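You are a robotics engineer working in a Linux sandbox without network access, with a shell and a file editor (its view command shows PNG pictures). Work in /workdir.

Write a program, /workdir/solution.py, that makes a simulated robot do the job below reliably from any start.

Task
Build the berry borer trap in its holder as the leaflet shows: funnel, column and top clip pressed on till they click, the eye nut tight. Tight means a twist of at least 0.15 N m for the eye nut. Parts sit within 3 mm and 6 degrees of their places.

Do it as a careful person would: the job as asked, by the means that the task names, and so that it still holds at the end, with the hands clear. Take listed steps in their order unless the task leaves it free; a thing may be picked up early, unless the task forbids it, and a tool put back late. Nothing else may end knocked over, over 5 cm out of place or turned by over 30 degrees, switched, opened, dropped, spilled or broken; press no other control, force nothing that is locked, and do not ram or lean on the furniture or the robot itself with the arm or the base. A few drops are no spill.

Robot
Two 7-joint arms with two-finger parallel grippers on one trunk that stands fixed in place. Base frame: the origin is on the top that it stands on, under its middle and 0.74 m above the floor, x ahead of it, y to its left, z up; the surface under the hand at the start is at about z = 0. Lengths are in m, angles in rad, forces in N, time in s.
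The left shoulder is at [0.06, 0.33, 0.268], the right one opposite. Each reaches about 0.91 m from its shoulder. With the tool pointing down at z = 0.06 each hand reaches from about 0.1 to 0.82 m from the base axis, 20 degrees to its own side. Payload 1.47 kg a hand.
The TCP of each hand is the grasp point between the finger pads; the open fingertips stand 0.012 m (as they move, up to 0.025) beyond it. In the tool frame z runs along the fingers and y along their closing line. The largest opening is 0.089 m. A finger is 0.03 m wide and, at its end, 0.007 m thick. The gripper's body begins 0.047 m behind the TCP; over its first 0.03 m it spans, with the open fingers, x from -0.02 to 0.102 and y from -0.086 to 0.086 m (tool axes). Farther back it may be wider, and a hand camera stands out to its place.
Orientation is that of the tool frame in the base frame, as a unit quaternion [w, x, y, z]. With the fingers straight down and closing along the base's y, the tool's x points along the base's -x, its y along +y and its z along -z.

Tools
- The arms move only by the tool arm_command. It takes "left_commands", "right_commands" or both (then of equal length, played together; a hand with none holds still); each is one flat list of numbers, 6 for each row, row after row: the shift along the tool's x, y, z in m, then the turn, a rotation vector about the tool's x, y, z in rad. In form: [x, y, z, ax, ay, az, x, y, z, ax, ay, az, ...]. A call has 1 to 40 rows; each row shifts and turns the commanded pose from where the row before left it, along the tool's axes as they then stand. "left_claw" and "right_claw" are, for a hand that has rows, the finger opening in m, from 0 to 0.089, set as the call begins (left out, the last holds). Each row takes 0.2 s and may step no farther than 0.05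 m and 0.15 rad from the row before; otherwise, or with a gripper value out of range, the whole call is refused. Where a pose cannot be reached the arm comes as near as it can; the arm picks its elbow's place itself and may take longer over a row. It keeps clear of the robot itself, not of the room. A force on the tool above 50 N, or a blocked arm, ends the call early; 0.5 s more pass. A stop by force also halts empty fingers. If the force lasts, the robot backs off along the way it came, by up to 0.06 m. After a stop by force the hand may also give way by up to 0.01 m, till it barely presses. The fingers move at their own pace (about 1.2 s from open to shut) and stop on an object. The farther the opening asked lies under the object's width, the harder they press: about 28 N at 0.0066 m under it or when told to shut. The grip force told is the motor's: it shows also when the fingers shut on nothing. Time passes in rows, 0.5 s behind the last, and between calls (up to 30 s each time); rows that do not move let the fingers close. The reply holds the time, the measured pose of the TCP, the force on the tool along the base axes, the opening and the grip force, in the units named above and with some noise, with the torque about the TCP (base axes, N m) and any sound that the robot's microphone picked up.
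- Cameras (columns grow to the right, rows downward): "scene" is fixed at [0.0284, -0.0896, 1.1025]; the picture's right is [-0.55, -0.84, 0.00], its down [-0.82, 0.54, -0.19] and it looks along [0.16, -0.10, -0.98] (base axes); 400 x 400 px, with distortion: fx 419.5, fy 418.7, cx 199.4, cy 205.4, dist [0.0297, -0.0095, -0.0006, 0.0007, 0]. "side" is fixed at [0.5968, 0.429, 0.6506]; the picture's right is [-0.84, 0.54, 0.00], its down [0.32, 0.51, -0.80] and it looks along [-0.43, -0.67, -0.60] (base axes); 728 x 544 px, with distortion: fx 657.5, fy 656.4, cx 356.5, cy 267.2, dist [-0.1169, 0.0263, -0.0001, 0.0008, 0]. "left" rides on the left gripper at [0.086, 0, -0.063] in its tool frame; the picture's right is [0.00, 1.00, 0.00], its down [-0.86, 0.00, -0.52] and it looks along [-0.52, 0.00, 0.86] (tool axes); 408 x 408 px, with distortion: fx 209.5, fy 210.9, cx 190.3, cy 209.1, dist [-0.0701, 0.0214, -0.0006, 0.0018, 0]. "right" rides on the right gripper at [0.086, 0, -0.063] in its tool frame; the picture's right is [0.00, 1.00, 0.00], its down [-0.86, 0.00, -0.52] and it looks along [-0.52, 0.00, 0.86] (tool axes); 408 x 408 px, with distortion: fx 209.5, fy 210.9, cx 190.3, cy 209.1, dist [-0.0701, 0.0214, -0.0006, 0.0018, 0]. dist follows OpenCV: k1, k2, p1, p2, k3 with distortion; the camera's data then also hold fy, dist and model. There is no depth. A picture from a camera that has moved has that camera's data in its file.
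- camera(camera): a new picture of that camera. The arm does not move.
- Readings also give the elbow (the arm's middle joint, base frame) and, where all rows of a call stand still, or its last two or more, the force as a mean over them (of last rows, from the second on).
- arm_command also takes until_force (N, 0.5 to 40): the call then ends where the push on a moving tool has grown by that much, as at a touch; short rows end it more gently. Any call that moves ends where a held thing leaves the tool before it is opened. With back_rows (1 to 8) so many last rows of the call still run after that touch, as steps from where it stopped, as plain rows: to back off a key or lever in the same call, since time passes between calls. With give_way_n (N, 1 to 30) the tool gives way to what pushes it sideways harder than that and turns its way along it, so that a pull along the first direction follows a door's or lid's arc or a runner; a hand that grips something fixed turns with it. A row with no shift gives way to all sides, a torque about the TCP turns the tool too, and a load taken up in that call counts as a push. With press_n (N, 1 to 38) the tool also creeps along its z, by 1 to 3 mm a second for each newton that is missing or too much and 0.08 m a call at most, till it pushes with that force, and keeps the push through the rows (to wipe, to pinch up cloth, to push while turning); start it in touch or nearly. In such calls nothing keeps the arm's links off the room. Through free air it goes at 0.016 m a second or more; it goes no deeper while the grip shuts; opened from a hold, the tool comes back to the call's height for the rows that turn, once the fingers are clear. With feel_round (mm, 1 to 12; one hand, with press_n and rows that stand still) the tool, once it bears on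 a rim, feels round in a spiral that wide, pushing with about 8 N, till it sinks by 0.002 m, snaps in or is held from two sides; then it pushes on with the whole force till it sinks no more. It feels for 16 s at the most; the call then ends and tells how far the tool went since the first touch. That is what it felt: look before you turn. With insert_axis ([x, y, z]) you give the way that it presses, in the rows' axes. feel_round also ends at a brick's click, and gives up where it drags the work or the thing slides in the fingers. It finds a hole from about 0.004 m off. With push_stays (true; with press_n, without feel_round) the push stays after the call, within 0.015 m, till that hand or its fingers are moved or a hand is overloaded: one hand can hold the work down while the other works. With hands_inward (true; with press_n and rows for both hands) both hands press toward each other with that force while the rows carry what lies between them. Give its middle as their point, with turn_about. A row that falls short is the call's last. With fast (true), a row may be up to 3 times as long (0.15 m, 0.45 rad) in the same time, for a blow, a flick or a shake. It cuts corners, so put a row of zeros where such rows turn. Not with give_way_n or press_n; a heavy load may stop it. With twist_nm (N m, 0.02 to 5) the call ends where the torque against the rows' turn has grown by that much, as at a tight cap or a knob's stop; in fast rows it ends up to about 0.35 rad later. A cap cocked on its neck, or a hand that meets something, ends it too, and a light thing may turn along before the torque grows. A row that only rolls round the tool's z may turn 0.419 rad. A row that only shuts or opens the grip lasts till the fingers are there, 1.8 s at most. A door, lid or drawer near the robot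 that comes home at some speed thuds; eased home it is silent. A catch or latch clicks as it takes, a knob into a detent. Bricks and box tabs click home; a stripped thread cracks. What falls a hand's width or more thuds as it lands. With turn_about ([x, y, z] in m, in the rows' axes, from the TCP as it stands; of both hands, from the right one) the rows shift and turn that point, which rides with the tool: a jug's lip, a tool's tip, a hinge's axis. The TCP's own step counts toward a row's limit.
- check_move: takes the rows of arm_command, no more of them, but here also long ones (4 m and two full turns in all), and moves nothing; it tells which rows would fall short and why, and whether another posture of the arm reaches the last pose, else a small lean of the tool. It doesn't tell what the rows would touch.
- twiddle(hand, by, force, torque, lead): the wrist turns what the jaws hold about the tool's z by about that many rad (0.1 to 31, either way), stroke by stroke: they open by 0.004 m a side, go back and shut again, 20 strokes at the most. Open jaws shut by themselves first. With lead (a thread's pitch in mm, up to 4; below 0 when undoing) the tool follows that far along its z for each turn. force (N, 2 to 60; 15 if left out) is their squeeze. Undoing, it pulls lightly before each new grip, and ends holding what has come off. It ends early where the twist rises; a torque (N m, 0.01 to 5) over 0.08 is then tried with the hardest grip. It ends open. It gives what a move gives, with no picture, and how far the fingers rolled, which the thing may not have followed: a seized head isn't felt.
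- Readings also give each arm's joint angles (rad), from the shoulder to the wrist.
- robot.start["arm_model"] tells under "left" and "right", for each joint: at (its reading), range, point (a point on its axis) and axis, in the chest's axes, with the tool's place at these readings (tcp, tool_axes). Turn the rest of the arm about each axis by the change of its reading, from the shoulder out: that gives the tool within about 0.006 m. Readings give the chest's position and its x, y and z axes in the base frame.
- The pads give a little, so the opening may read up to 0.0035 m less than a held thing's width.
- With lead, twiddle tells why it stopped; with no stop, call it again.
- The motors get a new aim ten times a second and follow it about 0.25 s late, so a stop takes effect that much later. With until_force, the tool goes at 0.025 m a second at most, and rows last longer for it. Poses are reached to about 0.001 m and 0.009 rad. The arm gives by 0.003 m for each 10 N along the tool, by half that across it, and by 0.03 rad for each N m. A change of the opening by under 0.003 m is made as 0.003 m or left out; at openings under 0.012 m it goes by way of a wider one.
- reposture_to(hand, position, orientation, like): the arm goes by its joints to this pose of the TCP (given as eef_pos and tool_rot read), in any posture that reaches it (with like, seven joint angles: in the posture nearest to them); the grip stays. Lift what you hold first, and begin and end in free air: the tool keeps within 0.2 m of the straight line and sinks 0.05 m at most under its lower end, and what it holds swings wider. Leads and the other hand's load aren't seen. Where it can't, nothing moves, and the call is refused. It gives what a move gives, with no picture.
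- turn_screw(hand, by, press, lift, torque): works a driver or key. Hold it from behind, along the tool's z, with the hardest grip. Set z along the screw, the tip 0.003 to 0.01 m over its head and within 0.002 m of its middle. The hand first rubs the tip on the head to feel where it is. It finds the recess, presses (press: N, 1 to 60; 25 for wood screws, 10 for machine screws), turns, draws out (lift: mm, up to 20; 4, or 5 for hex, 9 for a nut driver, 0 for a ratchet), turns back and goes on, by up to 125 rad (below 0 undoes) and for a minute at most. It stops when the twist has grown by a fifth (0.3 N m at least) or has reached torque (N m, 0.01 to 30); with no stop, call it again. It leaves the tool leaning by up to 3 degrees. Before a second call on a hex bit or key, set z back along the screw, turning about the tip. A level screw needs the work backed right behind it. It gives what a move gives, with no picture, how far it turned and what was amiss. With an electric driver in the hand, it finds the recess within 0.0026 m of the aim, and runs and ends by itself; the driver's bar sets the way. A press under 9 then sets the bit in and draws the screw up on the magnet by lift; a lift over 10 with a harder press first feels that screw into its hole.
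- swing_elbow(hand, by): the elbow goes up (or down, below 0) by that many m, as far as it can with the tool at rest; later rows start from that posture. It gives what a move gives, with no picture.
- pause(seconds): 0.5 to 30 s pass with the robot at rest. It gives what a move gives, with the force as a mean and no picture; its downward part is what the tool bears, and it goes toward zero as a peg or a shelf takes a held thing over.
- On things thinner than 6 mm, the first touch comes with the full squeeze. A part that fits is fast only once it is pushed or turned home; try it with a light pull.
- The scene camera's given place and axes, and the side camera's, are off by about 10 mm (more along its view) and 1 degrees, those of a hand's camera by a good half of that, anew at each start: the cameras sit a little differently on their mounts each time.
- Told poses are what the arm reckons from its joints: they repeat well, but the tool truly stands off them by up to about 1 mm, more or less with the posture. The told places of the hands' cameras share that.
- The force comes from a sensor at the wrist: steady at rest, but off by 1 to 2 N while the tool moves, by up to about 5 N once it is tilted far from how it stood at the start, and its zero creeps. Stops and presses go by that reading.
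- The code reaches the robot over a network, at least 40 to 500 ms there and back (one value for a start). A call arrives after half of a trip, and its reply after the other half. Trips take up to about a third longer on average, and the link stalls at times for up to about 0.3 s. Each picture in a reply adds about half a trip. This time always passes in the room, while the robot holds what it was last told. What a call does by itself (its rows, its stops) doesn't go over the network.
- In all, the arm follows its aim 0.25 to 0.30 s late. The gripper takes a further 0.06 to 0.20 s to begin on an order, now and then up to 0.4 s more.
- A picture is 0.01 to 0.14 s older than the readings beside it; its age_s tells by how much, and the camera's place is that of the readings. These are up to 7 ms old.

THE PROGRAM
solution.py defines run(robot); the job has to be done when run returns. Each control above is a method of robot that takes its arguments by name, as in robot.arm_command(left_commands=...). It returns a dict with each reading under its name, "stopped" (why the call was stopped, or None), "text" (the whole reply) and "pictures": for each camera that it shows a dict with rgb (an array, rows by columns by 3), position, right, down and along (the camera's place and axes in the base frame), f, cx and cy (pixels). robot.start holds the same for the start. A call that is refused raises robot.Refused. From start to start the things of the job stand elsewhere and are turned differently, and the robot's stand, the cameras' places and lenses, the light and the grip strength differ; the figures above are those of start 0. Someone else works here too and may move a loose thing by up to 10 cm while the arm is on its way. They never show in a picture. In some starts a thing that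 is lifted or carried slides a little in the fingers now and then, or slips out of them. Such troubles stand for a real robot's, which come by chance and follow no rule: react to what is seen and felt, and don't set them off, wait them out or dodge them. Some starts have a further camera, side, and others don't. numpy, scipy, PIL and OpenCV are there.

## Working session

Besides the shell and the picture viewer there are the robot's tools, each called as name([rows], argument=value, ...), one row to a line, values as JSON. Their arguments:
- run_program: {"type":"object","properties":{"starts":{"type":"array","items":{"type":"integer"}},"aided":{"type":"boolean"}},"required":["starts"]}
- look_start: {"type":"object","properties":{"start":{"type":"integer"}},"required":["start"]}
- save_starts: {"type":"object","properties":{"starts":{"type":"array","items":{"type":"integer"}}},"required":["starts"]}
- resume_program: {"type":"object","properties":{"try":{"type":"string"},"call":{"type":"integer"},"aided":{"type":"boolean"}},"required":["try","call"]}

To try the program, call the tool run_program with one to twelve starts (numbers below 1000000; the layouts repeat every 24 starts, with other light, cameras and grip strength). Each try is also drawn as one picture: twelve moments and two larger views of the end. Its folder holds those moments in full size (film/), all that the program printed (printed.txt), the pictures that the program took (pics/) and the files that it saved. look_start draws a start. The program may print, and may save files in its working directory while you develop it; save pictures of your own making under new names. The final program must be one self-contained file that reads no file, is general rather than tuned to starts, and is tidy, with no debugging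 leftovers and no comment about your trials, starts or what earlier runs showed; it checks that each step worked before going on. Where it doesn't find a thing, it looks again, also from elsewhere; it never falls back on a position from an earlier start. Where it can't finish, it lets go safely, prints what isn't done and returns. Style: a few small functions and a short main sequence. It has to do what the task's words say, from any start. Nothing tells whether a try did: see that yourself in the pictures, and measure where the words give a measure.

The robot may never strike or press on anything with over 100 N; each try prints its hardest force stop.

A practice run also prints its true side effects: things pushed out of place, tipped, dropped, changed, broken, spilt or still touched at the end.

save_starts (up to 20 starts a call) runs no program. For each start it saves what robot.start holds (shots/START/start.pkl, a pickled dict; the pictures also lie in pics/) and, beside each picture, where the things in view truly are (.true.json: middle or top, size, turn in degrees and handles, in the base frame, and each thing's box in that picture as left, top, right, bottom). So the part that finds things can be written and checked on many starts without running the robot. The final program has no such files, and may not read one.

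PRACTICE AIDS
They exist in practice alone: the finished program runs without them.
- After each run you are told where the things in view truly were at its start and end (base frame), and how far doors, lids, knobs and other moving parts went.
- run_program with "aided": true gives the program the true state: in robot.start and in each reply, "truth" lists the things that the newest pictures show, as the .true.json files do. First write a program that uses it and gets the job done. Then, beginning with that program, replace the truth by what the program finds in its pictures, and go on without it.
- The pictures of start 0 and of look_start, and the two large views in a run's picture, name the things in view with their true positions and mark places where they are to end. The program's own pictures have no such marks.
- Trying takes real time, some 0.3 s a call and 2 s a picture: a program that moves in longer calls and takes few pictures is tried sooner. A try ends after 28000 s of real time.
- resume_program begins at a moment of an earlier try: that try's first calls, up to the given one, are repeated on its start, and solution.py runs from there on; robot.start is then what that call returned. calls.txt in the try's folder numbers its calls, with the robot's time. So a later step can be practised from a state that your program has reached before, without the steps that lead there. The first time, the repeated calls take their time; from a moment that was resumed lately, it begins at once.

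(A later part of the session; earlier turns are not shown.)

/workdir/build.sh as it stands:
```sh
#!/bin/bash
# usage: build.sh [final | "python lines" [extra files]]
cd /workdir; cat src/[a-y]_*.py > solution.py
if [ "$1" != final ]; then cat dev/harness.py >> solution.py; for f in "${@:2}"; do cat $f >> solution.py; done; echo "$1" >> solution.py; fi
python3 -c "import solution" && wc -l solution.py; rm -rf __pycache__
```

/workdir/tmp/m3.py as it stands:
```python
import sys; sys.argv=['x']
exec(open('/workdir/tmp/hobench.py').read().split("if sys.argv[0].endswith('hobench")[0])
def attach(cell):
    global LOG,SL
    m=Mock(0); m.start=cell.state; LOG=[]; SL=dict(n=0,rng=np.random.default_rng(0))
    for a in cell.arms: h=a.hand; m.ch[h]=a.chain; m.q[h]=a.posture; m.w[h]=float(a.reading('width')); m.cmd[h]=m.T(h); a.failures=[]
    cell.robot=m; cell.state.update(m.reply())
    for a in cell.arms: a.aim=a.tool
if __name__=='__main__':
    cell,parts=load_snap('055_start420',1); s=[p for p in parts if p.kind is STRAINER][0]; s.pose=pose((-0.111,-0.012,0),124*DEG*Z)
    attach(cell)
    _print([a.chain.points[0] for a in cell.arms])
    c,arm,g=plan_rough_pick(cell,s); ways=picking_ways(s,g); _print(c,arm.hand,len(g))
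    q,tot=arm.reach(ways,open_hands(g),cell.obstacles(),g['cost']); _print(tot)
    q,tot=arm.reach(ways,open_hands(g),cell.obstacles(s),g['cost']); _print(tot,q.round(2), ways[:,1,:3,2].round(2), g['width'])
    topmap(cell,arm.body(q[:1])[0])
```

```bash
cd /workdir && cat src/a_poses.py src/c_things.py src/f_cell.py
```

```text
"""Build the berry borer trap in its holder.

Every thing is a small solid model whose edges are fitted to the pictures of the hand cameras.
One hand sets a part while the other watches from the side, so the part is aligned to its seat
as both are seen; a part that lies the wrong way round is passed from hand to hand.
"""
import copy
import itertools
from dataclasses import dataclass
from functools import cached_property
from operator import itemgetter

import cv2
import numpy as np
from scipy import ndimage
from scipy.sparse.csgraph import dijkstra
from scipy.spatial.distance import cdist
from scipy.spatial.transform import Rotation

PI = np.pi
MM = 0.001
DEG = PI / 180
X, Y, Z = np.eye(3)
FIRST = itemgetter(0)


class Trouble(Exception):
    """A step did not go as planned."""


# ---------------------------------------------------------------- poses (4 x 4 matrices, or stacks of them)

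def unit(v):
    return v / np.linalg.norm(v, axis=-1, keepdims=True)


def pose(position=(0, 0, 0), turn=(0, 0, 0)):
    """The pose at a position, turned by a rotation vector or a rotation matrix."""
    T = np.eye(4)
    T[:3, :3] = turn if np.ndim(turn) == 2 else cv2.Rodrigues(np.array(turn, float))[0]
    T[:3, 3] = position
    return T


def shift(x=0.0, y=0.0, z=0.0):
    return pose((x, y, z))


def spin(axis, angle):
    return pose(turn=axis * angle)


def spins(count):
    return np.array([spin(Z, 2 * PI * k / count) for k in range(count)])


inv = np.linalg.inv


def apply(T, points):
    return points @ T[:3, :3].T + T[:3, 3]


def turn_of(T):
    return Rotation.from_matrix(T[..., :3, :3]).as_rotvec()


def lean_of(T, upright=Z):
    """The angle between a pose's z axis and a direction."""
    return np.arccos(np.clip(T[..., :3, 2] @ upright, -1, 1))


def gap(A, B):
    """Distance and angle between two poses."""
    distance, chord = np.linalg.norm((A - B)[..., :3, 3], axis=-1), np.linalg.norm((A - B)[..., :3, :3], axis=(-2, -1))
    return distance, 2 * np.arcsin(np.minimum(chord / 8 ** 0.5, 1))


def is_near(A, B):
    """Whether a hand may go from one pose to another without a new plan."""
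    distance, angle = gap(A, B)
    return distance < 0.02 and angle < 0.2


def between(A, B, share):
    """The pose that share of the straight way from A to B."""
    return pose(A[:3, 3] + share * (B[:3, 3] - A[:3, 3]), (A @ pose(turn=share * turn_of(inv(A) @ B)))[:3, :3])


DOWN = spin(X, PI)


# ---------------------------------------------------------------- the gripper

WIDEST = 89 * MM
AJAR = 14 * MM  # how much wider than a thing the fingers open


def tip_depth(width):
    """How far the fingertips stand beyond the TCP at this opening."""
    return np.sqrt(0.055 ** 2 - (width / 2 - 0.009) ** 2) - 0.030


def hand_balls(width):
    """Balls (x, y, z, radius) that cover the gripper at each opening, in the tool frame; the last two, its camera."""
    width = np.asarray(width)
    finger = [(x, 3.5, -z, 3.5) for x in (-11.5, -4, 4, 11.5) for z in (3.5, 11, 19)]
    finger += [(x, 8, -z, 8) for x in (-7, 7) for z in (28, 40)] + [(0, 12, -52, 16), (0, 24, -70, 16)]
    finger = np.array(finger) * MM + np.stack([0 * width, width / 2, tip_depth(width), 0 * width], -1)[..., None, :]
    body = np.array([(0, y * side, z, r) for side in (1, -1) for y, z, r in ((20, -68, 24), (22, -95, 36))]
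                    + [(0, 0, -130, 50), (-40, 0, -85, 28), (58, 0, -88, 14), (91, 0, -70, 22)]) * MM
    return np.concatenate([finger, finger * [1, -1, 1, 1], np.broadcast_to(body, np.shape(width) + body.shape)], -2)


def working_hand(width):
    """Balls that cover the gripper as it shuts on a width, or lets go."""
    return np.concatenate([hand_balls(width)[..., :-8, :], hand_balls(width + AJAR)], -2)


def carried(poses, balls):
    """Balls given in a frame, at each pose of that frame."""
    centres = balls[..., :3] @ np.swapaxes(poses[..., :3, :3], -1, -2) + poses[..., None, :3, 3]
    return np.concatenate([centres, np.broadcast_to(balls[..., 3:], centres.shape[:-1] + (1,))], -1)


def room_between(balls, others):
    """The least distance between two sets of balls, for each row of them."""
    if others.ndim == 2:
        distances = cdist(others[:, :3], balls[..., :3].reshape(-1, 3)) - others[:, 3:]
        return (distances.min(0).reshape(balls.shape[:-1]) - balls[..., 3]).min(-1)
    offsets = balls[..., None, :3] - others[..., None, :, :3]
    return (np.sqrt(np.einsum("...i,...i", offsets, offsets)) - balls[..., 3:] - others[..., None, :, 3]).min((-1, -2))


def room_among(balls, things, enough=0.05):
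    """The least distance between a set of balls and some things, for each row of balls."""
    rows = balls.reshape(-1, *balls.shape[-2:])
    least = np.full(len(rows), enough)
    for thing in things:
        bulk, reach, open_rows = thing.kind.bulk, rows[..., 3] + thing.kind.berth, least > -0.01
        apart = cdist(apply(thing.pose, bulk.middle[None]), rows.reshape(-1, 4)[:, :3])
        room = apart.reshape(reach.shape) - bulk.radius - reach
        for distance in (bulk.box_distance, bulk.distance):
            near = (room < least[:, None]) & open_rows[:, None]
            if near.any():
                room[near] = np.maximum(room[near], distance(apply(inv(thing.pose), rows[near][:, :3])) - reach[near])
        np.minimum(least, room.min(1), out=least, where=open_rows)
    return least.reshape(balls.shape[:-2])


# ---------------------------------------------------------------- the things of the job

# A grip: the tool's pose in the thing's frame, and so on. In a rough one the thing may settle anyhow.
GRIP = np.dtype([("tool", float, (4, 4)), ("width", float), ("cost", float), ("rough", bool)])


@dataclass(eq=False)
class Kind:
    """A kind of thing, in its own frame: z up from its foot."""
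    name: str
    shape: Shape
    colour: list = None
    symmetry: int = 4  # how many turns about z look alike
    tilts: tuple = ((0, 0),)  # the ways it can lie, the usual one first: degrees about z, then degrees of tipping
    pinches: tuple = ()  # where fingers can hold it: (x, z, closing axis, width, bite, cost), in mm
    rolls: bool = False  # whether it can roll about z between the fingers
    reversible: bool = False  # whether it looks much the same end for end
    berth: float = 0.0  # how much wider the arms keep from it
    bulk: Shape = None  # what the arms keep from, where that is more than what is seen

    def __post_init__(self):
        self.bulk = self.bulk or self.shape

    @cached_property
    def rests(self):
        """Its poses at rest on the bench, with its middle over the origin."""
        turns = [spin(X, tip * DEG) @ spin(Z, about * DEG) @ pose(-self.shape.middle) for about, tip in self.tilts]
        return [shift(z=-apply(turn, self.bulk.corners)[:, 2].min()) @ turn for turn in turns]

    @cached_property
    def grips(self):
        """Grips from all sides of each pinch that leave the rest of the thing untouched."""
        grips = []
        for x, z, axis, width, bite, cost in self.pinches:
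            across = unit(np.cross(axis, -Z))
            straight = pose((x * MM, 0, z * MM), np.c_[across, axis, np.cross(across, axis)])
            for angle, flip, aside, share in itertools.product(range(0, 360, 15), spins(2), (0, -9, 9), (1, 0.55)):
                tip = straight @ spin(Y, angle * DEG) @ flip @ shift(aside * MM, 0, share * bite * MM)
                grips.append((tip @ shift(z=-tip_depth(width * MM)), width * MM,
                              cost + 0.04 * abs(aside) + 1.2 * (1 - share), False))
        grips = np.array(grips, GRIP)
        hands = [carried(grips["tool"] @ shift(z=-back), hand_balls(grips["width"] + wider))
                 for back, wider in ((0, 2 * MM), (0, AJAR), (12 * MM, AJAR), (25 * MM, AJAR))]
        return grips[room_among(np.concatenate(hands, 1), [Thing(self, np.eye(4))], 2 * MM) > 0.2 * MM]


@dataclass(eq=False)
class Thing:
    kind: Kind
    pose: np.ndarray

    @property
    def middle(self):
        return apply(self.pose, self.kind.shape.middle)

    @property
    def name(self):
        return self.kind.name


def besides(thing, things):
    return [other for other in things if other is not thing]


# Colours against the bench's, as logarithms of brightness, red to green and yellow to blue:
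# the mean and the spread of each shade, the most telling shade first.
WHITE = [((0.45, -0.1, -0.17), (0.45, 0.07, 0.08))]
BLACK = [((-0.6, -0.11, -0.2), (0.3, 0.07, 0.09)), ((-1.3, -0.06, -0.18), (0.35, 0.12, 0.11))]
STEEL = [((0.05, -0.18, -0.3), (0.45, 0.07, 0.1))]
GREEN = [((-0.3, -0.6, -0.05), (0.55, 0.22, 0.15))]
RED = [((-0.4, 0.85, 0.32), (0.5, 0.3, 0.2))]
YELLOW = [((-0.15, 0.07, 0.85), (0.5, 0.1, 0.3))]
WOOD = [((0.57, 0.015, 0.12), (0.22, 0.06, 0.07))]
DARK_WOOD = [((0.2, 0.15, 0.3), (0.3, 0.1, 0.13))]

HOLDER = Kind("holder", Shape(*tube(110, 51.6, (8, 33)), loft(SQUARE, (106, 0), (106, 8.1))), WOOD)
RACK = Kind("rack", Shape(box((-35, 35), (-90, 90), (0, 20))), DARK_WOOD, symmetry=2)
LEAFLET = Kind(
    "leaflet", Shape(apply(shift(0, -0.0962, 0.003) @ spin(X, 60.7 * DEG), box((-210, 210), (0, 302), (-2, 0)))),
    WHITE, symmetry=1, berth=3 * MM,
    bulk=Shape(np.array([box((-210, 210), (-97, 97), (0, 0))[0], box((-210, 210), (50, 56), (267, 267))[0]])))
JAR = Kind(
    "catch jar", Shape(*tube(50, 44.6, (0, 62)), loft(SQUARE, (48, 0), (48, 4))),
    WHITE, reversible=True, tilts=((0, 0), (0, 90), (0, 180)),
    pinches=((0, 50, Y, 50, 14, 0), (0, 14, Y, 50, 14, 0.5)))
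STRAINER = Kind(
    "lift strainer", Shape(*tube(42, 36, (0, 9)), loft(SQUARE, (40, 0), (40, 2)),
                           loft(ROUND, (6, 1), (6, 62)), loft(ROUND, (9, 61), (13, 63), (13, 76), (9, 78))),
    GREEN, rolls=True, tilts=((0, 0), (0, 102)),
    pinches=((0, 70, Y, 13, 8, 0), (0, 30, Y, 6, 10, 0.5), (0, 4.5, Y, 42, 8, 1)))
FUNNEL = Kind(
    "funnel", Shape(loft(SQUARE, (57, 0), (57, 14.4)), loft(DISC, (43, 14), (43, 23.6)),
                    loft(DISC, (43, 23.5), (134, 49.7)), loft(SQUARE, (26, 48), (26, 50)),
                    loft(SQUARE, (17, 49), (17, 66.4), (13.5, 68.2)),
                    *fourfold(box((0, 65.3), (-5, 5), (48.7, 50)), box((62.3, 65.3), (-4.8, 4.8), (49, 76)),
                              box((52, 65.3), (1.8, 4.8), (49, 76)), box((52, 65.3), (-4.8, -1.8), (49, 76)))),
    RED, tilts=((0, 0), (0, 52), (0, 180)),
    pinches=((0, 60, Y, 17, 8.5, 0), (0, 7, Y, 57, 6, 0.5)))
COLUMN = Kind(
    "column", Shape(*tube(24, 18.4, (0, 85)),
                    *fourfold(box((11, 18), (1.85, 4.85), (0, 73)), box((11, 18), (-4.85, -1.85), (0, 73)))),
    BLACK, reversible=True, tilts=((0, 90), (45, 90), (0, 0), (0, 180)),
    pinches=((0, 60, Y, 36, 10, 0), (0, 42, Y, 36, 10, 0.3), (0, 18, Y, 36, 10, 0.5),
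             (0, 60, unit(X + Y), 34, 10, 1), (0, 22, unit(X + Y), 34, 10, 1.3)))
VANE = Kind(
    "vane", Shape(box((-24.5, 24.5), (-1.5, 1.5), (0, 72))),
    RED, symmetry=2, tilts=((0, 90),),
    pinches=((0, 56, Y, 3, 12, 0), (0, 16, Y, 3, 12, 0.5), (0, 18, X, 49, 1.6, 1), (0, 54, X, 49, 1.6, 1)))
VIAL = Kind(
    "lure vial", Shape(loft(ROUND, (16, 0), (16, 42)), loft(ROUND, (14, 41), (14, 50.3), (10.6, 52))),
    YELLOW + WHITE, symmetry=12, reversible=True, tilts=((0, 0), (0, 90), (0, 180)),
    pinches=((0, 37, Y, 16, 7, 0), (0, 40, Y, 16, 4, 0.3), (0, 10, Y, 16, 7, 0.5)))
CLIP = Kind(
    "top clip", Shape(loft(SQUARE, (31, 0), (31, 33)), loft(ROUND, (6, 32), (6, 57)),
                      *fourfold(box((0, 28), (-4, 4), (0, 3.5)))),
    WHITE, rolls=True, tilts=((0, 0), (0, 112), (45, 90)),
    pinches=((0, 22, Y, 31, 12, 0), (0, 48, Y, 6, 8, 0.8)))
ROOF = Kind(
    "rain roof", Shape(loft(DISC, (136, 0), (136, 3), (38, 20)), loft(ROUND, (30, 19), (30, 31))),
    GREEN, symmetry=12, tilts=((0, 0), (0, 152), (0, 180)),
    pinches=((0, 27, Y, 30, 5.5, 0), (62, 1.9, unit(X + 2.9 * Z), 6, 4, 1.5)))
NUT = Kind(
    "eye nut", Shape(loft(ROUND, (22, 0), (22, 13)), *hoop(11, 6, 24.2)),
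    STEEL, symmetry=2, rolls=True, tilts=((0, 110), (0, 0)),
    pinches=((0, 26, Y, 6, 9, 0), *[(0, 7, unit(X + k * 0.18 * Y), 22, 7, 0.5 + k * k) for k in (0, 1, -1)]))

SLOT_PITCH = 36 * MM
SLOTS = [shift(0, (k - 1.5) * SLOT_PITCH, 4 * MM) for k in range(4)]
ROW = Kind("row of vanes", Shape(*[apply(slot, box((-24.5, 24.5), (-1.5, 1.5), (16, 72))) for slot in SLOTS]),
           RED, symmetry=2, bulk=RACK.shape)

BENCH = Kind("bench", Shape(box((-2000, 2000), (-2000, 2000), (-100, 0))))
BEHIND = Kind("whatever is behind a shoulder", Shape(box((-500, -170), (-270, 270), (0, 2000))))
CLUTTER = Kind("whatever is not yet found", Shape(box((250, 2000), (-2000, 2000), (0, 280))))
WALL = Kind("wall", Shape(box((-2000, 2000), (0, 300), (0, 650))))
MAST = Kind("camera mast", Shape(loft(ROUND, (104, 0), (104, 50), (70, 88)), box((-118, 55), (-27, 27), (82, 108)),
                                 apply(shift(-0.02, 0, 0.1) @ spin(Y, -0.38), box((-25, 25), (-22, 22), (0, 900)))),
            berth=5 * MM)


# ---------------------------------------------------------------- the work cell

class Cell:
    """The robot and what is known of its surroundings."""

    def __init__(self, robot):
        self.robot, self.state, self.sounds = robot, dict(robot.start), []
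        self.random = np.random.default_rng(0)
        self.arms = [Arm(self, "left"), Arm(self, "right")]
        self.room = [Thing(BENCH, np.eye(4)), Thing(BEHIND, shift(y=0.63)), Thing(BEHIND, shift(y=-0.63))]
        self.things = [Thing(MAST, np.eye(4))]  # all whose place is known
        self.trap = []  # the holder and the parts that are set
        self.slots = []  # the vanes' places in the rack

    def call(self, control, **arguments):
        reply = getattr(self.robot, control)(**arguments)
        self.state.update(reply)
        self.sounds += [line for line in reply["text"].splitlines() if line.startswith("heard")]
        return reply

    def heard(self, sound):
        return any(sound in line for line in self.sounds)

    def obstacles(self, but=None):
        return self.room + besides(but, self.things)

    def carrier(self, part):
        return next((arm for arm in self.arms if arm.load is part), None)

    def lose(self, part, why="is not where it was"):
        """Give up what is known of a part's place, so that it is sought anew."""
        for arm in self.arms:
            if arm.load is part:
                arm.load = None
        self.things.remove(part)
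        raise Trouble(f"the {part.name} {why}")

    def look_at(self, target, distance, elevation, shunned=(), arms=None, beside=None):
        """A new picture of a point, if one can be had: from about so far and high, across the shunned directions."""
        choices = np.array(list(itertools.product(np.arange(16) * PI / 8, elevation + np.array([0, -0.22, 0.22]),
                                                  distance * np.array([1, 1.25, 1.55]), np.arange(4) * PI / 2)))
        cameras = np.array([pose(target) @ spin(Z, azimuth) @ spin(X, PI / 2 + high) @ shift(z=-far) @ spin(Z, roll)
                            @ spin(X, -0.15) for azimuth, high, far, roll in choices])
        ways, sights = (cameras @ inv(CAMERA))[:, None], cameras[:, :3, 3] - target
        lines = np.insert(target + np.linspace(0.4, 1, 10)[:, None] * sights[:, None], 3, 0.015, axis=2)
        cosines = [unit(sights[:, :2]) @ unit(direction[:2] + 1e-9) for direction in shunned]
        costs = (2 * np.abs(choices[:, 1] - elevation) + 2 * (choices[:, 2] / distance - 1)
                 + sum(2 * cosine ** 2 + 2 * (cosine > 0.85) for cosine in cosines)
                 + 4 * (room_among(lines, self.things) < 0)
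                 + (0 if beside is None else 4 * (room_between(lines, beside) < 0)))
        plans = []
        for arm in arms or self.arms:
            own = costs + 0.5 * (1 - ways[:, 0, :3, 2] @ unit(target - arm.chain.points[1] - 0.3 * Z))
            plans.append((0 if arms else arm.reach(ways, arm.tool_balls(), self.obstacles(), own)[1].min(), arm, own))
        for _, arm, own in sorted(plans, key=FIRST):
            if arm.go_to_any(ways, own, beside) is not None:
                return [arm.look()]
        return []

    def look_round(self, target, distance, elevation):
        """New pictures of a point from three sides, less what is known in them."""
        views = []
        for _ in range(3):
            views += self.look_at(target, distance, elevation, [view.eye - target for view in views])
        return [view.without(self.things) for view in views]

    def seek(self, thing, places=()):
        """Look for a thing round where it was, then all over the bench; whatever may be it is looked at closely."""
        kind, last, views = thing.kind, thing.middle * [1, 1, 0], []
        stations = [np.array([x, y, 0]) for x in (0.15, 0.5) for y in (-0.55, -0.18, 0.2)]
        alike = [other for other in self.things if other.kind.berth or other.kind.colour is kind.colour]
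        hiding = [apply(other.pose @ turn, np.array([25, 25, 55]) * MM)
                  for other in alike if other.kind is FUNNEL for turn in spins(4)]
        for rounds, station in enumerate([last] + sorted(stations, key=lambda station: np.linalg.norm(station - last))):
            views += self.look_round(station, 0.32, 1.1)
            spots = [*likely_spots(kind, np.arange(0.01, 0.24, 0.02), views, alike)[:2],
                     *likely_spots(kind, [0.01], views, self.things)[:2 + rounds]]
            for where in (spots[:1], spots[1:], hiding):
                rating, found = best_sighting(kind, places, where, views, self.things)
                if rating > 0.1:
                    views += self.look_round(found.middle, 0.15 + kind.shape.radius, 0.9)
                    rating, found = best_sighting(kind, places, [found.middle], views, self.things)
                    if rating > max(0.26 - 0.02 * rounds, PLAUSIBLE):
                        thing.pose = found.pose
                        self.things.append(thing)
                        return thing
        raise Trouble(f"the {thing.name} is nowhere to be seen")

    def find(self, kind, views):
        """Find a thing that stands in its usual way in some pictures, else seek it."""
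        best = 0.0, Thing(kind, shift(0.35, -0.15))
        for result in usual_sightings(kind, views, self.things):
            best = max(best, result, key=FIRST)
            if best[0] > SURE:
                self.things.append(best[1])
                return best[1]
        return self.seek(best[1], [best[1].pose])

    def panorama(self, first_roll):
        """Pictures all round from high over the middle of the bench."""
        views = []
        for arm in self.arms:
            arm.glide(shift(z=0.4 - arm.tool[2, 3]) @ arm.aim)
        for roll, arm in itertools.product(spin(Z, first_roll) @ spins(4), self.arms):
            station = shift(0.32, 0.62 * arm.chain.points[0, 1], 0.4) @ roll @ DOWN
            arm.go_to_any(station[None, None], beside=arm.other.body())
            views.append(arm.look())
        for arm in self.arms:
            arm.camera.balance(views)
        return views

    def find_leaflet(self, views):
        """Add panoramas to the views till they show the leaflet, which faces the robot."""
        for first_roll in (0.3, 1.1, 0.7):
            views += self.panorama(first_roll)
            for rating, leaflet in usual_sightings(LEAFLET, views, self.things):
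                facing = leaflet.middle @ leaflet.pose[:3, 1] > 0.1
                if rating > PLAUSIBLE and facing and np.linalg.norm(leaflet.middle) < 0.8:
                    self.things.append(leaflet)
                    return leaflet
        raise Trouble("the leaflet is nowhere to be seen")

    def place_wall(self, leaflet):
        """A wall stands behind the leaflet; its posts can be behind a shoulder only on the side where it passes."""
        back = leaflet.pose[:3, 1]
        depth = max(leaflet.middle @ back + 0.13, *(arm.chain.points[0] @ back + 0.17 for arm in self.arms))
        self.room = [thing for thing in self.room if thing.kind is not BEHIND or thing.middle @ back > 0]
        self.room.append(Thing(WALL, pose(depth * back, leaflet.pose[:3, :3])))

    def adjust(self, views, things, reaches):
        """Fit things on the bench and the cameras' mounts together."""
        slacks = [Slack(*ON_BENCH, pose(thing.middle), [thing]) for thing in things]
        fit(views, things, slacks + list(dict.fromkeys(view.camera for view in views)), self.things, reaches)

    def calibrate(self, arm, holder, views):
        """Find how a camera sits: add close pictures of the holder to the views, and fit them from many guesses."""
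        for _ in range(2):
            views += self.look_at(holder.middle, 0.2, 1.0, [views[-1].eye - holder.middle], [arm])
        own, best = arm.camera.own(views), (0, np.zeros(6), holder.pose)
        for holder.pose in [holder.pose] * 16:
            arm.camera.found = best[1] + 0.7 * self.random.normal(size=6)
            self.adjust(own, [holder], (14, 14, 10, 10, 7, 7, 4, 4, 2.5, 1.5))
            best = max(best, (agreement(holder, own, self.things)[0], arm.camera.found, holder.pose), key=FIRST)
        _, arm.camera.found, holder.pose = best
        for view in own:
            view.drift.found = np.zeros(6)

    def find_vanes(self, views):
        """Find the four vanes, as one row that may at first be seen a slot off, and their rack."""
        row = self.find(ROW, views)
        self.things.remove(row)
        rows = [sighting(ROW, row.pose @ shift(y=k * SLOT_PITCH), views, self.things) for k in range(-2, 3)]
        _, row = max(rows, key=FIRST)
        self.slots = [row.pose @ slot for slot in SLOTS]
        vanes = [Thing(VANE, slot) for slot in self.slots]
        racks = [Thing(RACK, row.pose @ shift(y=side * SLOT_PITCH / 2)) for side in (-1, 1)]
        self.things += vanes + [max(racks, key=lambda rack: agreement(rack, views, self.things + vanes)[0])]
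        return vanes

    def survey(self, kinds):
        """Find the leaflet and the holder, calibrate the cameras, and find the parts."""
        views, clutter = [], Thing(CLUTTER, np.eye(4))
        self.room.append(clutter)
        leaflet = self.find_leaflet(views)
        self.place_wall(leaflet)
        clutter.pose = shift(-0.3, 0, -0.19)
        holder = self.find(HOLDER, views)
        self.trap = [holder]
        for arm in self.arms:
            self.calibrate(arm, holder, views)
        search(leaflet, views, self.things, pose(leaflet.middle), 0.025, 0.07, ON_BENCH)
        vanes = self.find_vanes(views)
        parts = [self.find(kind, views) for kind in kinds]
        self.adjust(views, [holder] + parts, (2.5, 2.5, 1.5, 1.5))
        self.room.remove(clutter)
        return parts + vanes

    def see_again(self, part, views):
        """Fit a loose part to close pictures; tells whether it is there."""
        turn = PI if 0.2 < lean_of(part.pose) < PI - 0.2 else PI / max(part.kind.symmetry, 4)
        return search(part, views, self.things, pose(part.middle), 10 * MM, turn, ON_BENCH, 1.15) > PLAUSIBLE

    def trap_slacks(self):
        """The jar has play in the holder, and each part may sit a little off with all that it bears."""
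        return [Slack(*((0.6 * MM, (0.5, 0.5, 1.5)) if thing.kind is JAR else (0.3 * MM, 0.2)), thing.pose,
                      self.trap[i:] if thing.kind in (JAR, FUNNEL, COLUMN, CLIP) else [thing])
                for i, thing in enumerate(self.trap) if i]

    def see_load(self, arm, views):
        """Measure where a held part is against the trap, wherever it has slid; tells whether it was seen."""
        part = arm.load
        frame = pose(part.middle, (arm.tool @ spin(X, PI / 2))[:3, :3])
        fit(views, self.trap, self.trap_slacks(), self.things)
        rating = search(part, views, self.things, frame, 22 * MM, 0.7, IN_HAND, 1.15)
        if part.kind.rolls:
            rating = search(part, views, self.things, part.pose, 0, PI / part.kind.symmetry, (MM, (1, 1, 15)), 1.03)
        if rating < PLAUSIBLE:
            part.pose = arm.tool @ arm.hold
            return False
        fit(views, self.trap + [part], self.trap_slacks() + [Slack(*narrowed(IN_HAND), frame, [part])], self.things)
        arm.hold = inv(arm.tool) @ part.pose
        return True
```

```bash
cd /workdir && cat tmp/m15.py tmp/ed.py; cat dev/mock.py | head -150; cat tmp/fuzz.py
```

```text
# parts all round the mast's foot
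import sys; A=sys.argv[1:]; sys.argv=['x']
exec(open('/workdir/tmp/fuzz.py').read())
def persist(cell, part, work, seats=()):
    for _ in range(4):
        try:
            if part not in cell.things: cell.seek(part)
            return work()
        except Trouble as trouble: print(trouble)
    raise Trouble('x')
def mast_case(seed):
    global CELL
    rng=np.random.default_rng(seed); i=[1,11,8,9,3,0][seed%6]
    cell,parts=load_snap(['055_start420','055_start416'][seed//6%2],i); part=next(p for p in parts if p.kind is STEPS[i].kind)
    pts=np.insert(part.kind.shape.edges[0],3,0,1)
    while True:
        a=rng.uniform(1.3,2*PI-1.3); r=rng.uniform(0.06,0.14); part.pose=pose((r*np.cos(a),r*np.sin(a),0),rng.uniform(0,7)*Z)@part.kind.rests[0]
        if seed==0: part.pose=pose((-0.111,-0.012,0),124*DEG*Z)
        if room_among(carried(part.pose,pts),cell.obstacles(part)[1:])>-0.002: break
    attach(cell); CELL=cell; SL.update(ref=0,limit=0.03); return cell,STEPS[i],part
for seed in eval(A[0]):
    cell,step,part=mast_case(seed); t=time.time(); info=f'{seed} {part.name} {part.middle[:2].round(2)}'
    try: mount(cell,step,part)
    except Trouble as e: LOG.append('FAILED')
    _print(info,f'{time.time()-t:.0f}s',brief().replace(part.name+' ',''),flush=True)
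def sub(p,a,b):
    s=open(p).read(); assert s.count(a)==1,(p,a,s.count(a)); open(p,'w').write(s.replace(a,b))
def between_(p,a,b,new):
    s=open(p).read(); assert s.count(a)==1,(p,a,s.count(a)); i=s.index(a); j=s.index(b,i+1) if b else len(s); open(p,'w').write(s[:i]+new+s[j:])
A,B,C,D,E,F,G=['/workdir/src/'+f for f in 'a_poses.py b_shapes.py c_things.py d_sight.py e_arms.py f_cell.py g_job.py'.split()]
# kinematic stand-in for the robot, with an oracle for sight (offline only)
class Refused(Exception): pass
class Mock:
    Refused=Refused
    def __init__(s,n):
        s.start=pickle.load(open(f'/workdir/shots/{n}/start.pkl','rb')); s.n=n
        s.ch={h:Chain(s.start,h) for h in('left','right')}; s.q={h:np.array(s.start[h+'_joint angles']) for h in s.ch}
        s.w={h:0.0888 for h in s.ch}; s.cmd={h:s.T(h) for h in s.ch}; s.calls=0; s.clock=0; s.pics=0; s.next_width=0; s.floor=None; s.reps=0
    def T(s,h): return s.ch[h].forward(s.q[h][None])[0][0]
    def reply(s,stopped=None,text=''):
        r=dict(stopped=stopped,text=text,clock=s.clock,pictures={}); s.calls+=1
        for h in s.ch:
            T=s.T(h); r.update({h+'_eef_pos':T[:3,3].tolist(),h+'_tool_rot':np.roll(Rotation.from_matrix(T[:3,:3]).as_quat(),1).tolist(),h+'_width':s.w[h],h+'_joint angles':s.q[h].tolist(),h+'_force':[0,0,0],h+'_wrist_torque':[0,0,0],h+'_finger_force':0})
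        return r
    def arm_command(s,**k):
        text=''; stopped=None
        for h in s.ch:
            if h+'_claw' in k: s.w[h]=k[h+'_claw'] or s.next_width; s.clock+=0.4
            rows=np.reshape(k.get(h+'_commands',[]),(-1,6)); assert len(rows)<=40
            P=pose(k.get('turn_about',(0,0,0)))
            for row in rows:
                assert np.linalg.norm(row[:3])<=0.05 and np.linalg.norm(row[3:])<=(0.419 if not row[3:5].any() else 0.15),row
                s.cmd[h]=s.cmd[h]@P@pose(row[:3],row[3:])@inv(P); s.q[h]=np.clip(s.ch[h].solve(s.cmd[h][None],s.q[h][None],3)[0][0],s.ch[h].low,s.ch[h].high); s.clock+=0.2
        s.clock+=0.8
        if k.get('until_force',0)>20 or k.get('press_n',0)>20: text='heard: snap'
        if 'twist_nm' in k:
            s.strokes=getattr(s,'strokes',0)+1
            if s.strokes>3: stopped='torque'
        return s.reply(stopped,text)
    def reposture_to(s,hand,position,orientation,like):
        s.clock+=1+np.abs(s.q[hand]-like).max()/0.9; s.reps+=1
        s.q[hand]=np.array(like); s.cmd[hand]=s.T(hand); return s.reply()
    def camera(s,camera):
        s.pics+=1; T=s.T(camera)@CAMERA
        return dict(pictures={camera:T},stopped=None,text='')
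class View:
    def __init__(s,T,mount,balls): s.pose=T; s.eye=T[:3,3]
def fit(*a,**k): pass
_travel=Arm.go_to_any
def snapshot(cell):
    every=list({id(t):t for t in cell.things+cell.room+cell.trap}.values()); ix=lambda ts:[every.index(t) for t in ts]
    return dict(every=[(t.name,t.pose.copy()) for t in every],things=ix(cell.things),room=ix(cell.room),trap=ix(cell.trap),slots=cell.slots,state={k:v for k,v in cell.state.items() if k!='pictures'},
                arms=[dict(load=every.index(a.load) if a.load else None,hold=a.hold,aim=a.aim) for a in cell.arms])
def _t(s,ways,costs=0.0,beside=None,tool_balls=None):
    t=time.time(); sn=snapshot(s.cell); r=_travel(s,ways,costs,beside,tool_balls); who=sys._getframe(1).f_code.co_name
    if (r is None and who!='present') or time.time()-t>6:
        LOG.append(f"[{'slow' if r is not None else 'FAIL'} {who} {time.time()-t:.0f}]")
        pickle.dump(dict(sn,hand=s.hand,args=(ways,costs,beside,tool_balls),n=s.cell.robot.n,who=who),open(f'/tmp/fails/{s.cell.robot.n:02d}_{len(LOG):02d}.pkl','wb'))
    return r
Arm.go_to_any=_t
def load_fail(f):
    s=pickle.load(open(f,'rb')); K={v.name:v for v in KINDS}; m=Mock(s['n']); m.start=s['state']
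    for h in m.ch: m.q[h]=np.array(s['state'][h+'_joint angles']); m.w[h]=s['state'][h+'_width']; m.cmd[h]=m.T(h)
    cell=Cell(m); every=[Thing(K[n],T.copy()) for n,T in s['every']]; cell.things,cell.room,cell.trap=([every[i] for i in s[k]] for k in('things','room','trap'))
    for a,x in zip(cell.arms,s['arms']): a.load,a.hold,a.aim=None if x['load'] is None else every[x['load']],x['hold'],x['aim']
    return s,cell,cell.arms[s['hand']=='right']
def search(t,*a,**k): return agreement(t)[0] if t.kind is ROW else 0.5
def agreement(t,*a,**k): return [0.5-np.linalg.norm(t.middle-[x for x in TRUTH if x.kind is t.kind][0].middle)]
def best_views(t,v,o): return v*2
def find_on_bench(kind,views,others,rests): return 0.5,[t for t in TRUTH if t.kind is kind][0]
_grasp=grasp
def grasp(arm,part,grip):
    goal=part.pose@grip['tool']; arm.cell.robot.next_width=grip['width']; _grasp(arm,part,grip); arm.cell.robot.next_width=0
    LOG.append(f"{part.name[-4:]}:{arm.hand[0]}{lean_of(goal,-Z)/DEG:.0f}/{lean_of(inv(part.pose)@goal,-Z)/DEG:.0f}"+(f"c{grip['cost']:.1f}" if grip['cost']>0 else ''))
def holder_of(th):
    # a free place in the middle, as the truth does not list the holder
    best=[]
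    for x in np.arange(0.22,0.52,0.01):
        for y in np.arange(-0.25,0.02,0.01):
            best.append((min(room_among(np.array([[x,y,0.02,0.0]]),th,0.2),0.1)-0.1*np.hypot(x-0.3,y+0.13),x,y))
    _,x,y=max(best); return Thing(HOLDER,shift(x,y)@pose(turn=[t for t in th if t.kind is LEAFLET][0].pose[:3,:3]))
def mock_run(n,alter=None):
    global TRUTH,LOG
    TRUTH=shot_truth(n); LOG=[]; TRUTH.append(Thing(HOLDER,pickle.load(open('/workdir/dev/holders.pkl','rb'))[n%24][0])); TRUTH.append(Thing(ROW,[t for t in TRUTH if t.kind is RACK][0].pose@shift(y=0.018)))
    if alter: alter(TRUTH)
    m=Mock(n); t=time.time(); run(m); print(n,'calls',m.calls,'reps',m.reps,'pics',m.pics,'sim',round(m.clock),'cpu',round(time.time()-t),' '.join(LOG),flush=True)
def usual_sightings(kind,views,others): yield find_on_bench(kind,views,others,None)
Camera.balance=Cell.adjust=lambda *a:None
def _cal(s,arm,holder,views):
    for _ in range(2): views+=s.look_at(holder.middle,0.2,1.0,[views[-1].eye-holder.middle],[arm])
Cell.calibrate=_cal
def _seek(cell,t,places=()): cell.things.append(t); return t
Cell.seek=_seek
# whole job on the refusing mock, in made-up layouts
import sys; FARG=sys.argv[1:]; sys.argv=['x']
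exec(open('/workdir/tmp/mvbench.py').read())
def layout(seed):
    global CELL
    rng=np.random.default_rng(seed); name=NAMES[seed%len(NAMES)]; cell,parts=load_snap(name,0)
    parts=sorted(parts,key=lambda p:[s.kind for s in STEPS].index(p.kind)); loose=[p for p in parts if p.kind is not VANE]
    bases=np.vstack([a.chain.base for a in cell.arms]); holder=cell.trap[0]
    def room(t,T,obst):
        b=carried(T,np.insert(t.kind.shape.edges[0],3,0,1)[::2]); c=np.array([[*T[:2,3],0.01,0]])
        return min([room_among(b,[o],0.2)+o.kind.berth for o in obst]+[room_between(b,bases)-0.03]+[np.linalg.norm((apply(T,t.kind.shape.middle)-o.middle)[:2])-0.075 for o in obst if o.kind is not MAST])
    placed=[t for t in cell.things if t not in loose and t is not holder]
    for _ in range(30):
        c=holder.middle*[1,1,0]; T=pose(c+rng.normal(size=3)*[0.04,0.04,0],rng.normal()*0.15*Z)@pose(-c)@holder.pose
        if room(holder,T,placed)>0.025 and T[0,3]>0.235 and cdist(T[None,:3,3],bases[:,:3]).min()>0.225: holder.pose=T; break
    placed.append(holder); spots=[p.middle*[1,1,0] for p in loose]
    for p in sorted(loose,key=lambda p:-p.kind.shape.radius):
        while True:
            T=pose(spots[rng.integers(8)]+rng.normal(size=3)*[0.03,0.03,0],rng.uniform(0,7)*Z)@p.kind.rests[0]
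            if room(p,T,placed)>0.02: break
        p.pose=T; placed.append(p)
    attach(cell); CELL=cell; SL.update(ref=0,limit=[0.025,0.033,0.04][seed%3],n=seed%4,rng=rng)
    things=cell.things; cell.things=things[:2]
    for a in cell.arms: a.retire()
    cell.things=things
    return cell,parts,name
def brief(): return ' '.join(k+(f'x{n}' if n>1 else '') for k,g in itertools.groupby(LOG) for n in [len(list(g))])[-330:]
if FARG:
  for seed in eval(FARG[0]):
    cell,parts,name=layout(seed); t=time.time()
    try:
        clear_holder(cell,parts)
        for i,(step,part) in enumerate(zip(STEPS,parts)): LOG.append(f'{i}:'); mount(cell,step,part)
    except Trouble as e: LOG.append(f'FAILED {len(cell.trap)-1}')
    stand_clear(cell); clear=min(room_among(a.body(),cell.things[1:]) for a in cell.arms)
    if clear<0.03: LOG.append(f'[NEAR {clear:.3f}]')
    bad=sum('[' in l and 'open' not in l for l in LOG)>2 or 'FAILED' in ' '.join(LOG) or 'NEAR' in LOG[-1]
    _print('BAD' if bad else 'ok',seed,f"L{int(name.split('start')[1])%24} {cell.trap[0].middle[:2].round(2)} {time.time()-t:.0f}s ref {SL['ref']}",brief(),flush=True)
```

```bash
cd /workdir && export OMP_NUM_THREADS=1 OPENBLAS_NUM_THREADS=1 && ./build.sh final && cp -r src old/src_058 && (SRC=old/src_058 nohup python3 tmp/fuzz.py "[204,218,222,306,311]+list(range(230,260))" > /tmp/fuzz_a.txt 2>&1 &) ; cat tmp/mvbench.py
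```

```text
1839 solution.py
# mock mount of parts that someone moved; the mock refuses close postures
import sys; ARG=sys.argv[1:]
exec(open('/workdir/tmp/m3.py').read().split("if __name__")[0])
BY={}
for f in sorted(glob.glob('/workdir/runs/0[3-5]*/snap11.pkl')): r=f.split('/')[-2]; BY[int(r.split('start')[1])%24]=r
BY={**{int(r.split('start')[1])%24:r for r in RUNS},**BY}; NAMES=[BY[k] for k in sorted(BY)]
def too_close(arm,q,w):
    b=arm.body(q[None],hand_balls(w)); o=arm.other; mast=[Thing(MAST0,np.eye(4))]; fixed=np.vstack([o.chain.base,[*o.chain.points[1],0.11]])
    return min(room_between(b[:,:11],o.body(tool_balls=hand_balls(o.width)))[0],room_between(b,o.body(tool_balls=NO_BALLS))[0],room_between(b[:,:11],fixed)[0])<SL['limit'] or room_among(b[:,4:8],mast)[0]<SL['limit']-0.025
MAST0=MAST
_rep=Mock.reposture_to
def rep(s,hand,position,orientation,like):
    if too_close(CELL.arms[hand=='right'],np.array(like),s.w[hand]): SL['ref']+=1; raise Refused('no way')
    return _rep(s,hand,position,orientation,like)
Mock.reposture_to=rep
_g2=grasp
def grasp(arm,part,grip):
    goal=part.pose@grip['tool']
    if too_close(arm,arm.chain.solve(goal[None],arm.posture[None])[0][0],arm.width): arm.failures.append(goal); raise Trouble('short')
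    _g2(arm,part,grip)
def scene(seed):
    rng=np.random.default_rng(seed); i=[0,1,2,3,8,9,10,11][seed%8]
    while True:
        name=NAMES[rng.integers(len(NAMES))]; cell,parts=load_snap(name,i); step=STEPS[i]
        part=next(p for p in parts if p.kind is step.kind and p not in cell.trap)
        obst=cell.obstacles(part)[1:]; bases=np.vstack([a.chain.base for a in cell.arms]); pts=np.insert(part.kind.shape.edges[0],3,0,1)[::3]
        for _ in range(5):
            a=rng.uniform(0,7); c=part.middle*[1,1,0]; T=pose(c+rng.uniform(0.04,0.1)*np.array([np.cos(a),np.sin(a),0]),rng.uniform(-.5,.5)*Z)@pose(-c)@part.pose
            b=carried(T,pts); near=min([(room_among(b,[o],0.2)+o.kind.berth,o.name) for o in obst]+[(room_between(b,bases),'base')])
            if near[0]<0.003: continue
            COUNT[0]+=1
            if near[0]<(0.05 if near[1] in('base','camera mast','leaflet') else 0.012): part.pose=T; return cell,step,part,near,name
COUNT=[0]
def prepare(seed):
    global CELL
    cell,step,part,near,name=scene(seed); attach(cell); CELL=cell; SL.update(ref=0,limit=[0.025,0.033,0.04][seed%3])
    return cell,step,part,near,name
if ARG:
  for seed in eval(ARG[0]):
    cell,step,part,near,name=prepare(seed); t=time.time(); info=f"{seed} L{int(name.split('start')[1])%24} {part.name} {part.middle[:2].round(2)} {near[1]} {near[0]*1000:.0f}"
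    try: mount(cell,step,part)
    except Trouble as e: LOG.append('FAILED')
    if sum('[' in l for l in LOG)>1 or 'FAILED' in LOG or time.time()-t>60: _print(info,f"{time.time()-t:.0f}s ref {SL['ref']}",' '.join(f'{k}x{len(list(g))}'.replace('x1 ','') for k,g in itertools.groupby(LOG)).replace(part.name+' ','').replace('x1 ',' '),flush=True)
  _print('sampled',COUNT)
```

run_program(starts=[418,420])

```text
start 418: the program ran to its end; ended at 802 s after 416 calls; force stops 0; side effects: none; picture: runs/058_start418/film.png
truly, at the start (base frame, m): catch jar middle [0.227, -0.034, 0.031], turned 130.0 degrees; lift strainer middle [0.25, -0.311, 0.039], turned 85.0 degrees; trap vane middle [0.243, -0.395, 0.04], turned -89.0 degrees; trap vane middle [0.279, -0.394, 0.04], turned -89.0 degrees; trap vane middle [0.315, -0.393, 0.04], turned -89.0 degrees; trap vane middle [0.351, -0.392, 0.04], turned -89.0 degrees; lure vial middle [0.163, -0.575, 0.026], turned -48.0 degrees; rain roof middle [0.473, -0.501, 0.016], turned -82.0 degrees; trap funnel middle [0.243, 0.094, 0.038], turned 87.0 degrees; slotted column middle [0.371, -0.222, 0.018], turned -179.0 degrees; top clip middle [0.129, -0.076, 0.029], turned 109.0 degrees; eye nut middle [0.028, 0.077, 0.008], turned 0.0 degrees; leaflet middle [0.544, -0.179, 0.133], turned -84.0 degrees
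truly, at the end (base frame, m): catch jar middle [0.249, -0.179, 0.039], turned 90.0 degrees; lift strainer middle [0.249, -0.178, 0.051], turned 91.0 degrees; trap vane middle [0.285, -0.179, 0.146], turned 1.0 degrees; trap vane middle [0.248, -0.142, 0.146], turned -90.0 degrees; trap vane middle [0.212, -0.179, 0.146], turned 0.0 degrees; trap vane middle [0.249, -0.217, 0.146], turned -89.0 degrees; lure vial middle [0.249, -0.178, 0.184], turned 58.0 degrees; rain roof middle [0.248, -0.179, 0.219], turned -20.0 degrees; trap funnel middle [0.249, -0.179, 0.098], turned 90.0 degrees; slotted column middle [0.249, -0.179, 0.153], turned 90.0 degrees; eye nut middle [0.249, -0.179, 0.253], turned 63.0 degrees

start 420: the program ran to its end; ended at 1701 s after 722 calls; force stops 0; side effects: none; picture: runs/058_start420/film.png
truly, at the start (base frame, m): catch jar middle [0.252, -0.399, 0.031], turned -25.0 degrees; lift strainer middle [-0.051, -0.082, 0.039], turned 120.0 degrees; trap vane middle [0.462, -0.382, 0.04], turned -44.0 degrees; trap vane middle [0.487, -0.356, 0.04], turned -44.0 degrees; trap vane middle [0.512, -0.33, 0.04], turned -44.0 degrees; trap vane middle [0.537, -0.305, 0.04], turned -44.0 degrees; lure vial middle [0.382, -0.322, 0.026], turned -44.0 degrees; rain roof middle [0.565, -0.603, 0.016], turned -39.0 degrees; trap funnel middle [0.225, -0.064, 0.038], turned 71.0 degrees; slotted column middle [0.371, -0.496, 0.018], turned 120.0 degrees; top clip middle [0.467, -0.196, 0.029], turned 134.0 degrees; eye nut middle [0.064, -0.123, 0.008], turned 102.0 degrees; leaflet middle [0.462, 0.057, 0.133], turned -41.0 degrees
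truly, at the end (base frame, m): catch jar middle [0.316, -0.225, 0.039], turned -44.0 degrees; lift strainer middle [0.316, -0.227, 0.051], turned 46.0 degrees; trap vane middle [0.383, -0.114, 0.027], turned 145.0 degrees; trap vane middle [0.34, -0.075, 0.025], turned -8.0 degrees; trap vane middle [0.46, -0.114, 0.002], turned -144.0 degrees; trap vane middle [0.468, -0.18, 0.003], turned -51.0 degrees; lure vial middle [0.415, -0.057, 0.008], turned 89.0 degrees; rain roof middle [0.565, -0.603, 0.016], turned -39.0 degrees; trap funnel middle [0.346, -0.143, 0.067], turned -36.0 degrees; slotted column middle [0.364, -0.093, 0.052], turned -7.0 degrees; top clip middle [0.326, -0.22, 0.094], turned 139.0 degrees; eye nut middle [0.064, -0.123, 0.008], turned 102.0 degrees
the top clip is not where it was
the top clip was moved into the open
the top clip is not where it was
the top clip was moved into the open
the left hand did not get there (out of reach)
the top clip is not where it was
the top clip is not where it was
the top clip could not be picked
the top clip could not be picked
the top clip could not be picked
the top clip could not be picked
the top clip could not be picked
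the top clip could not be picked
the top clip could not be picked
Stopped: the top clip could not be handled. Not done: top clip, rain roof, eye nut.
```

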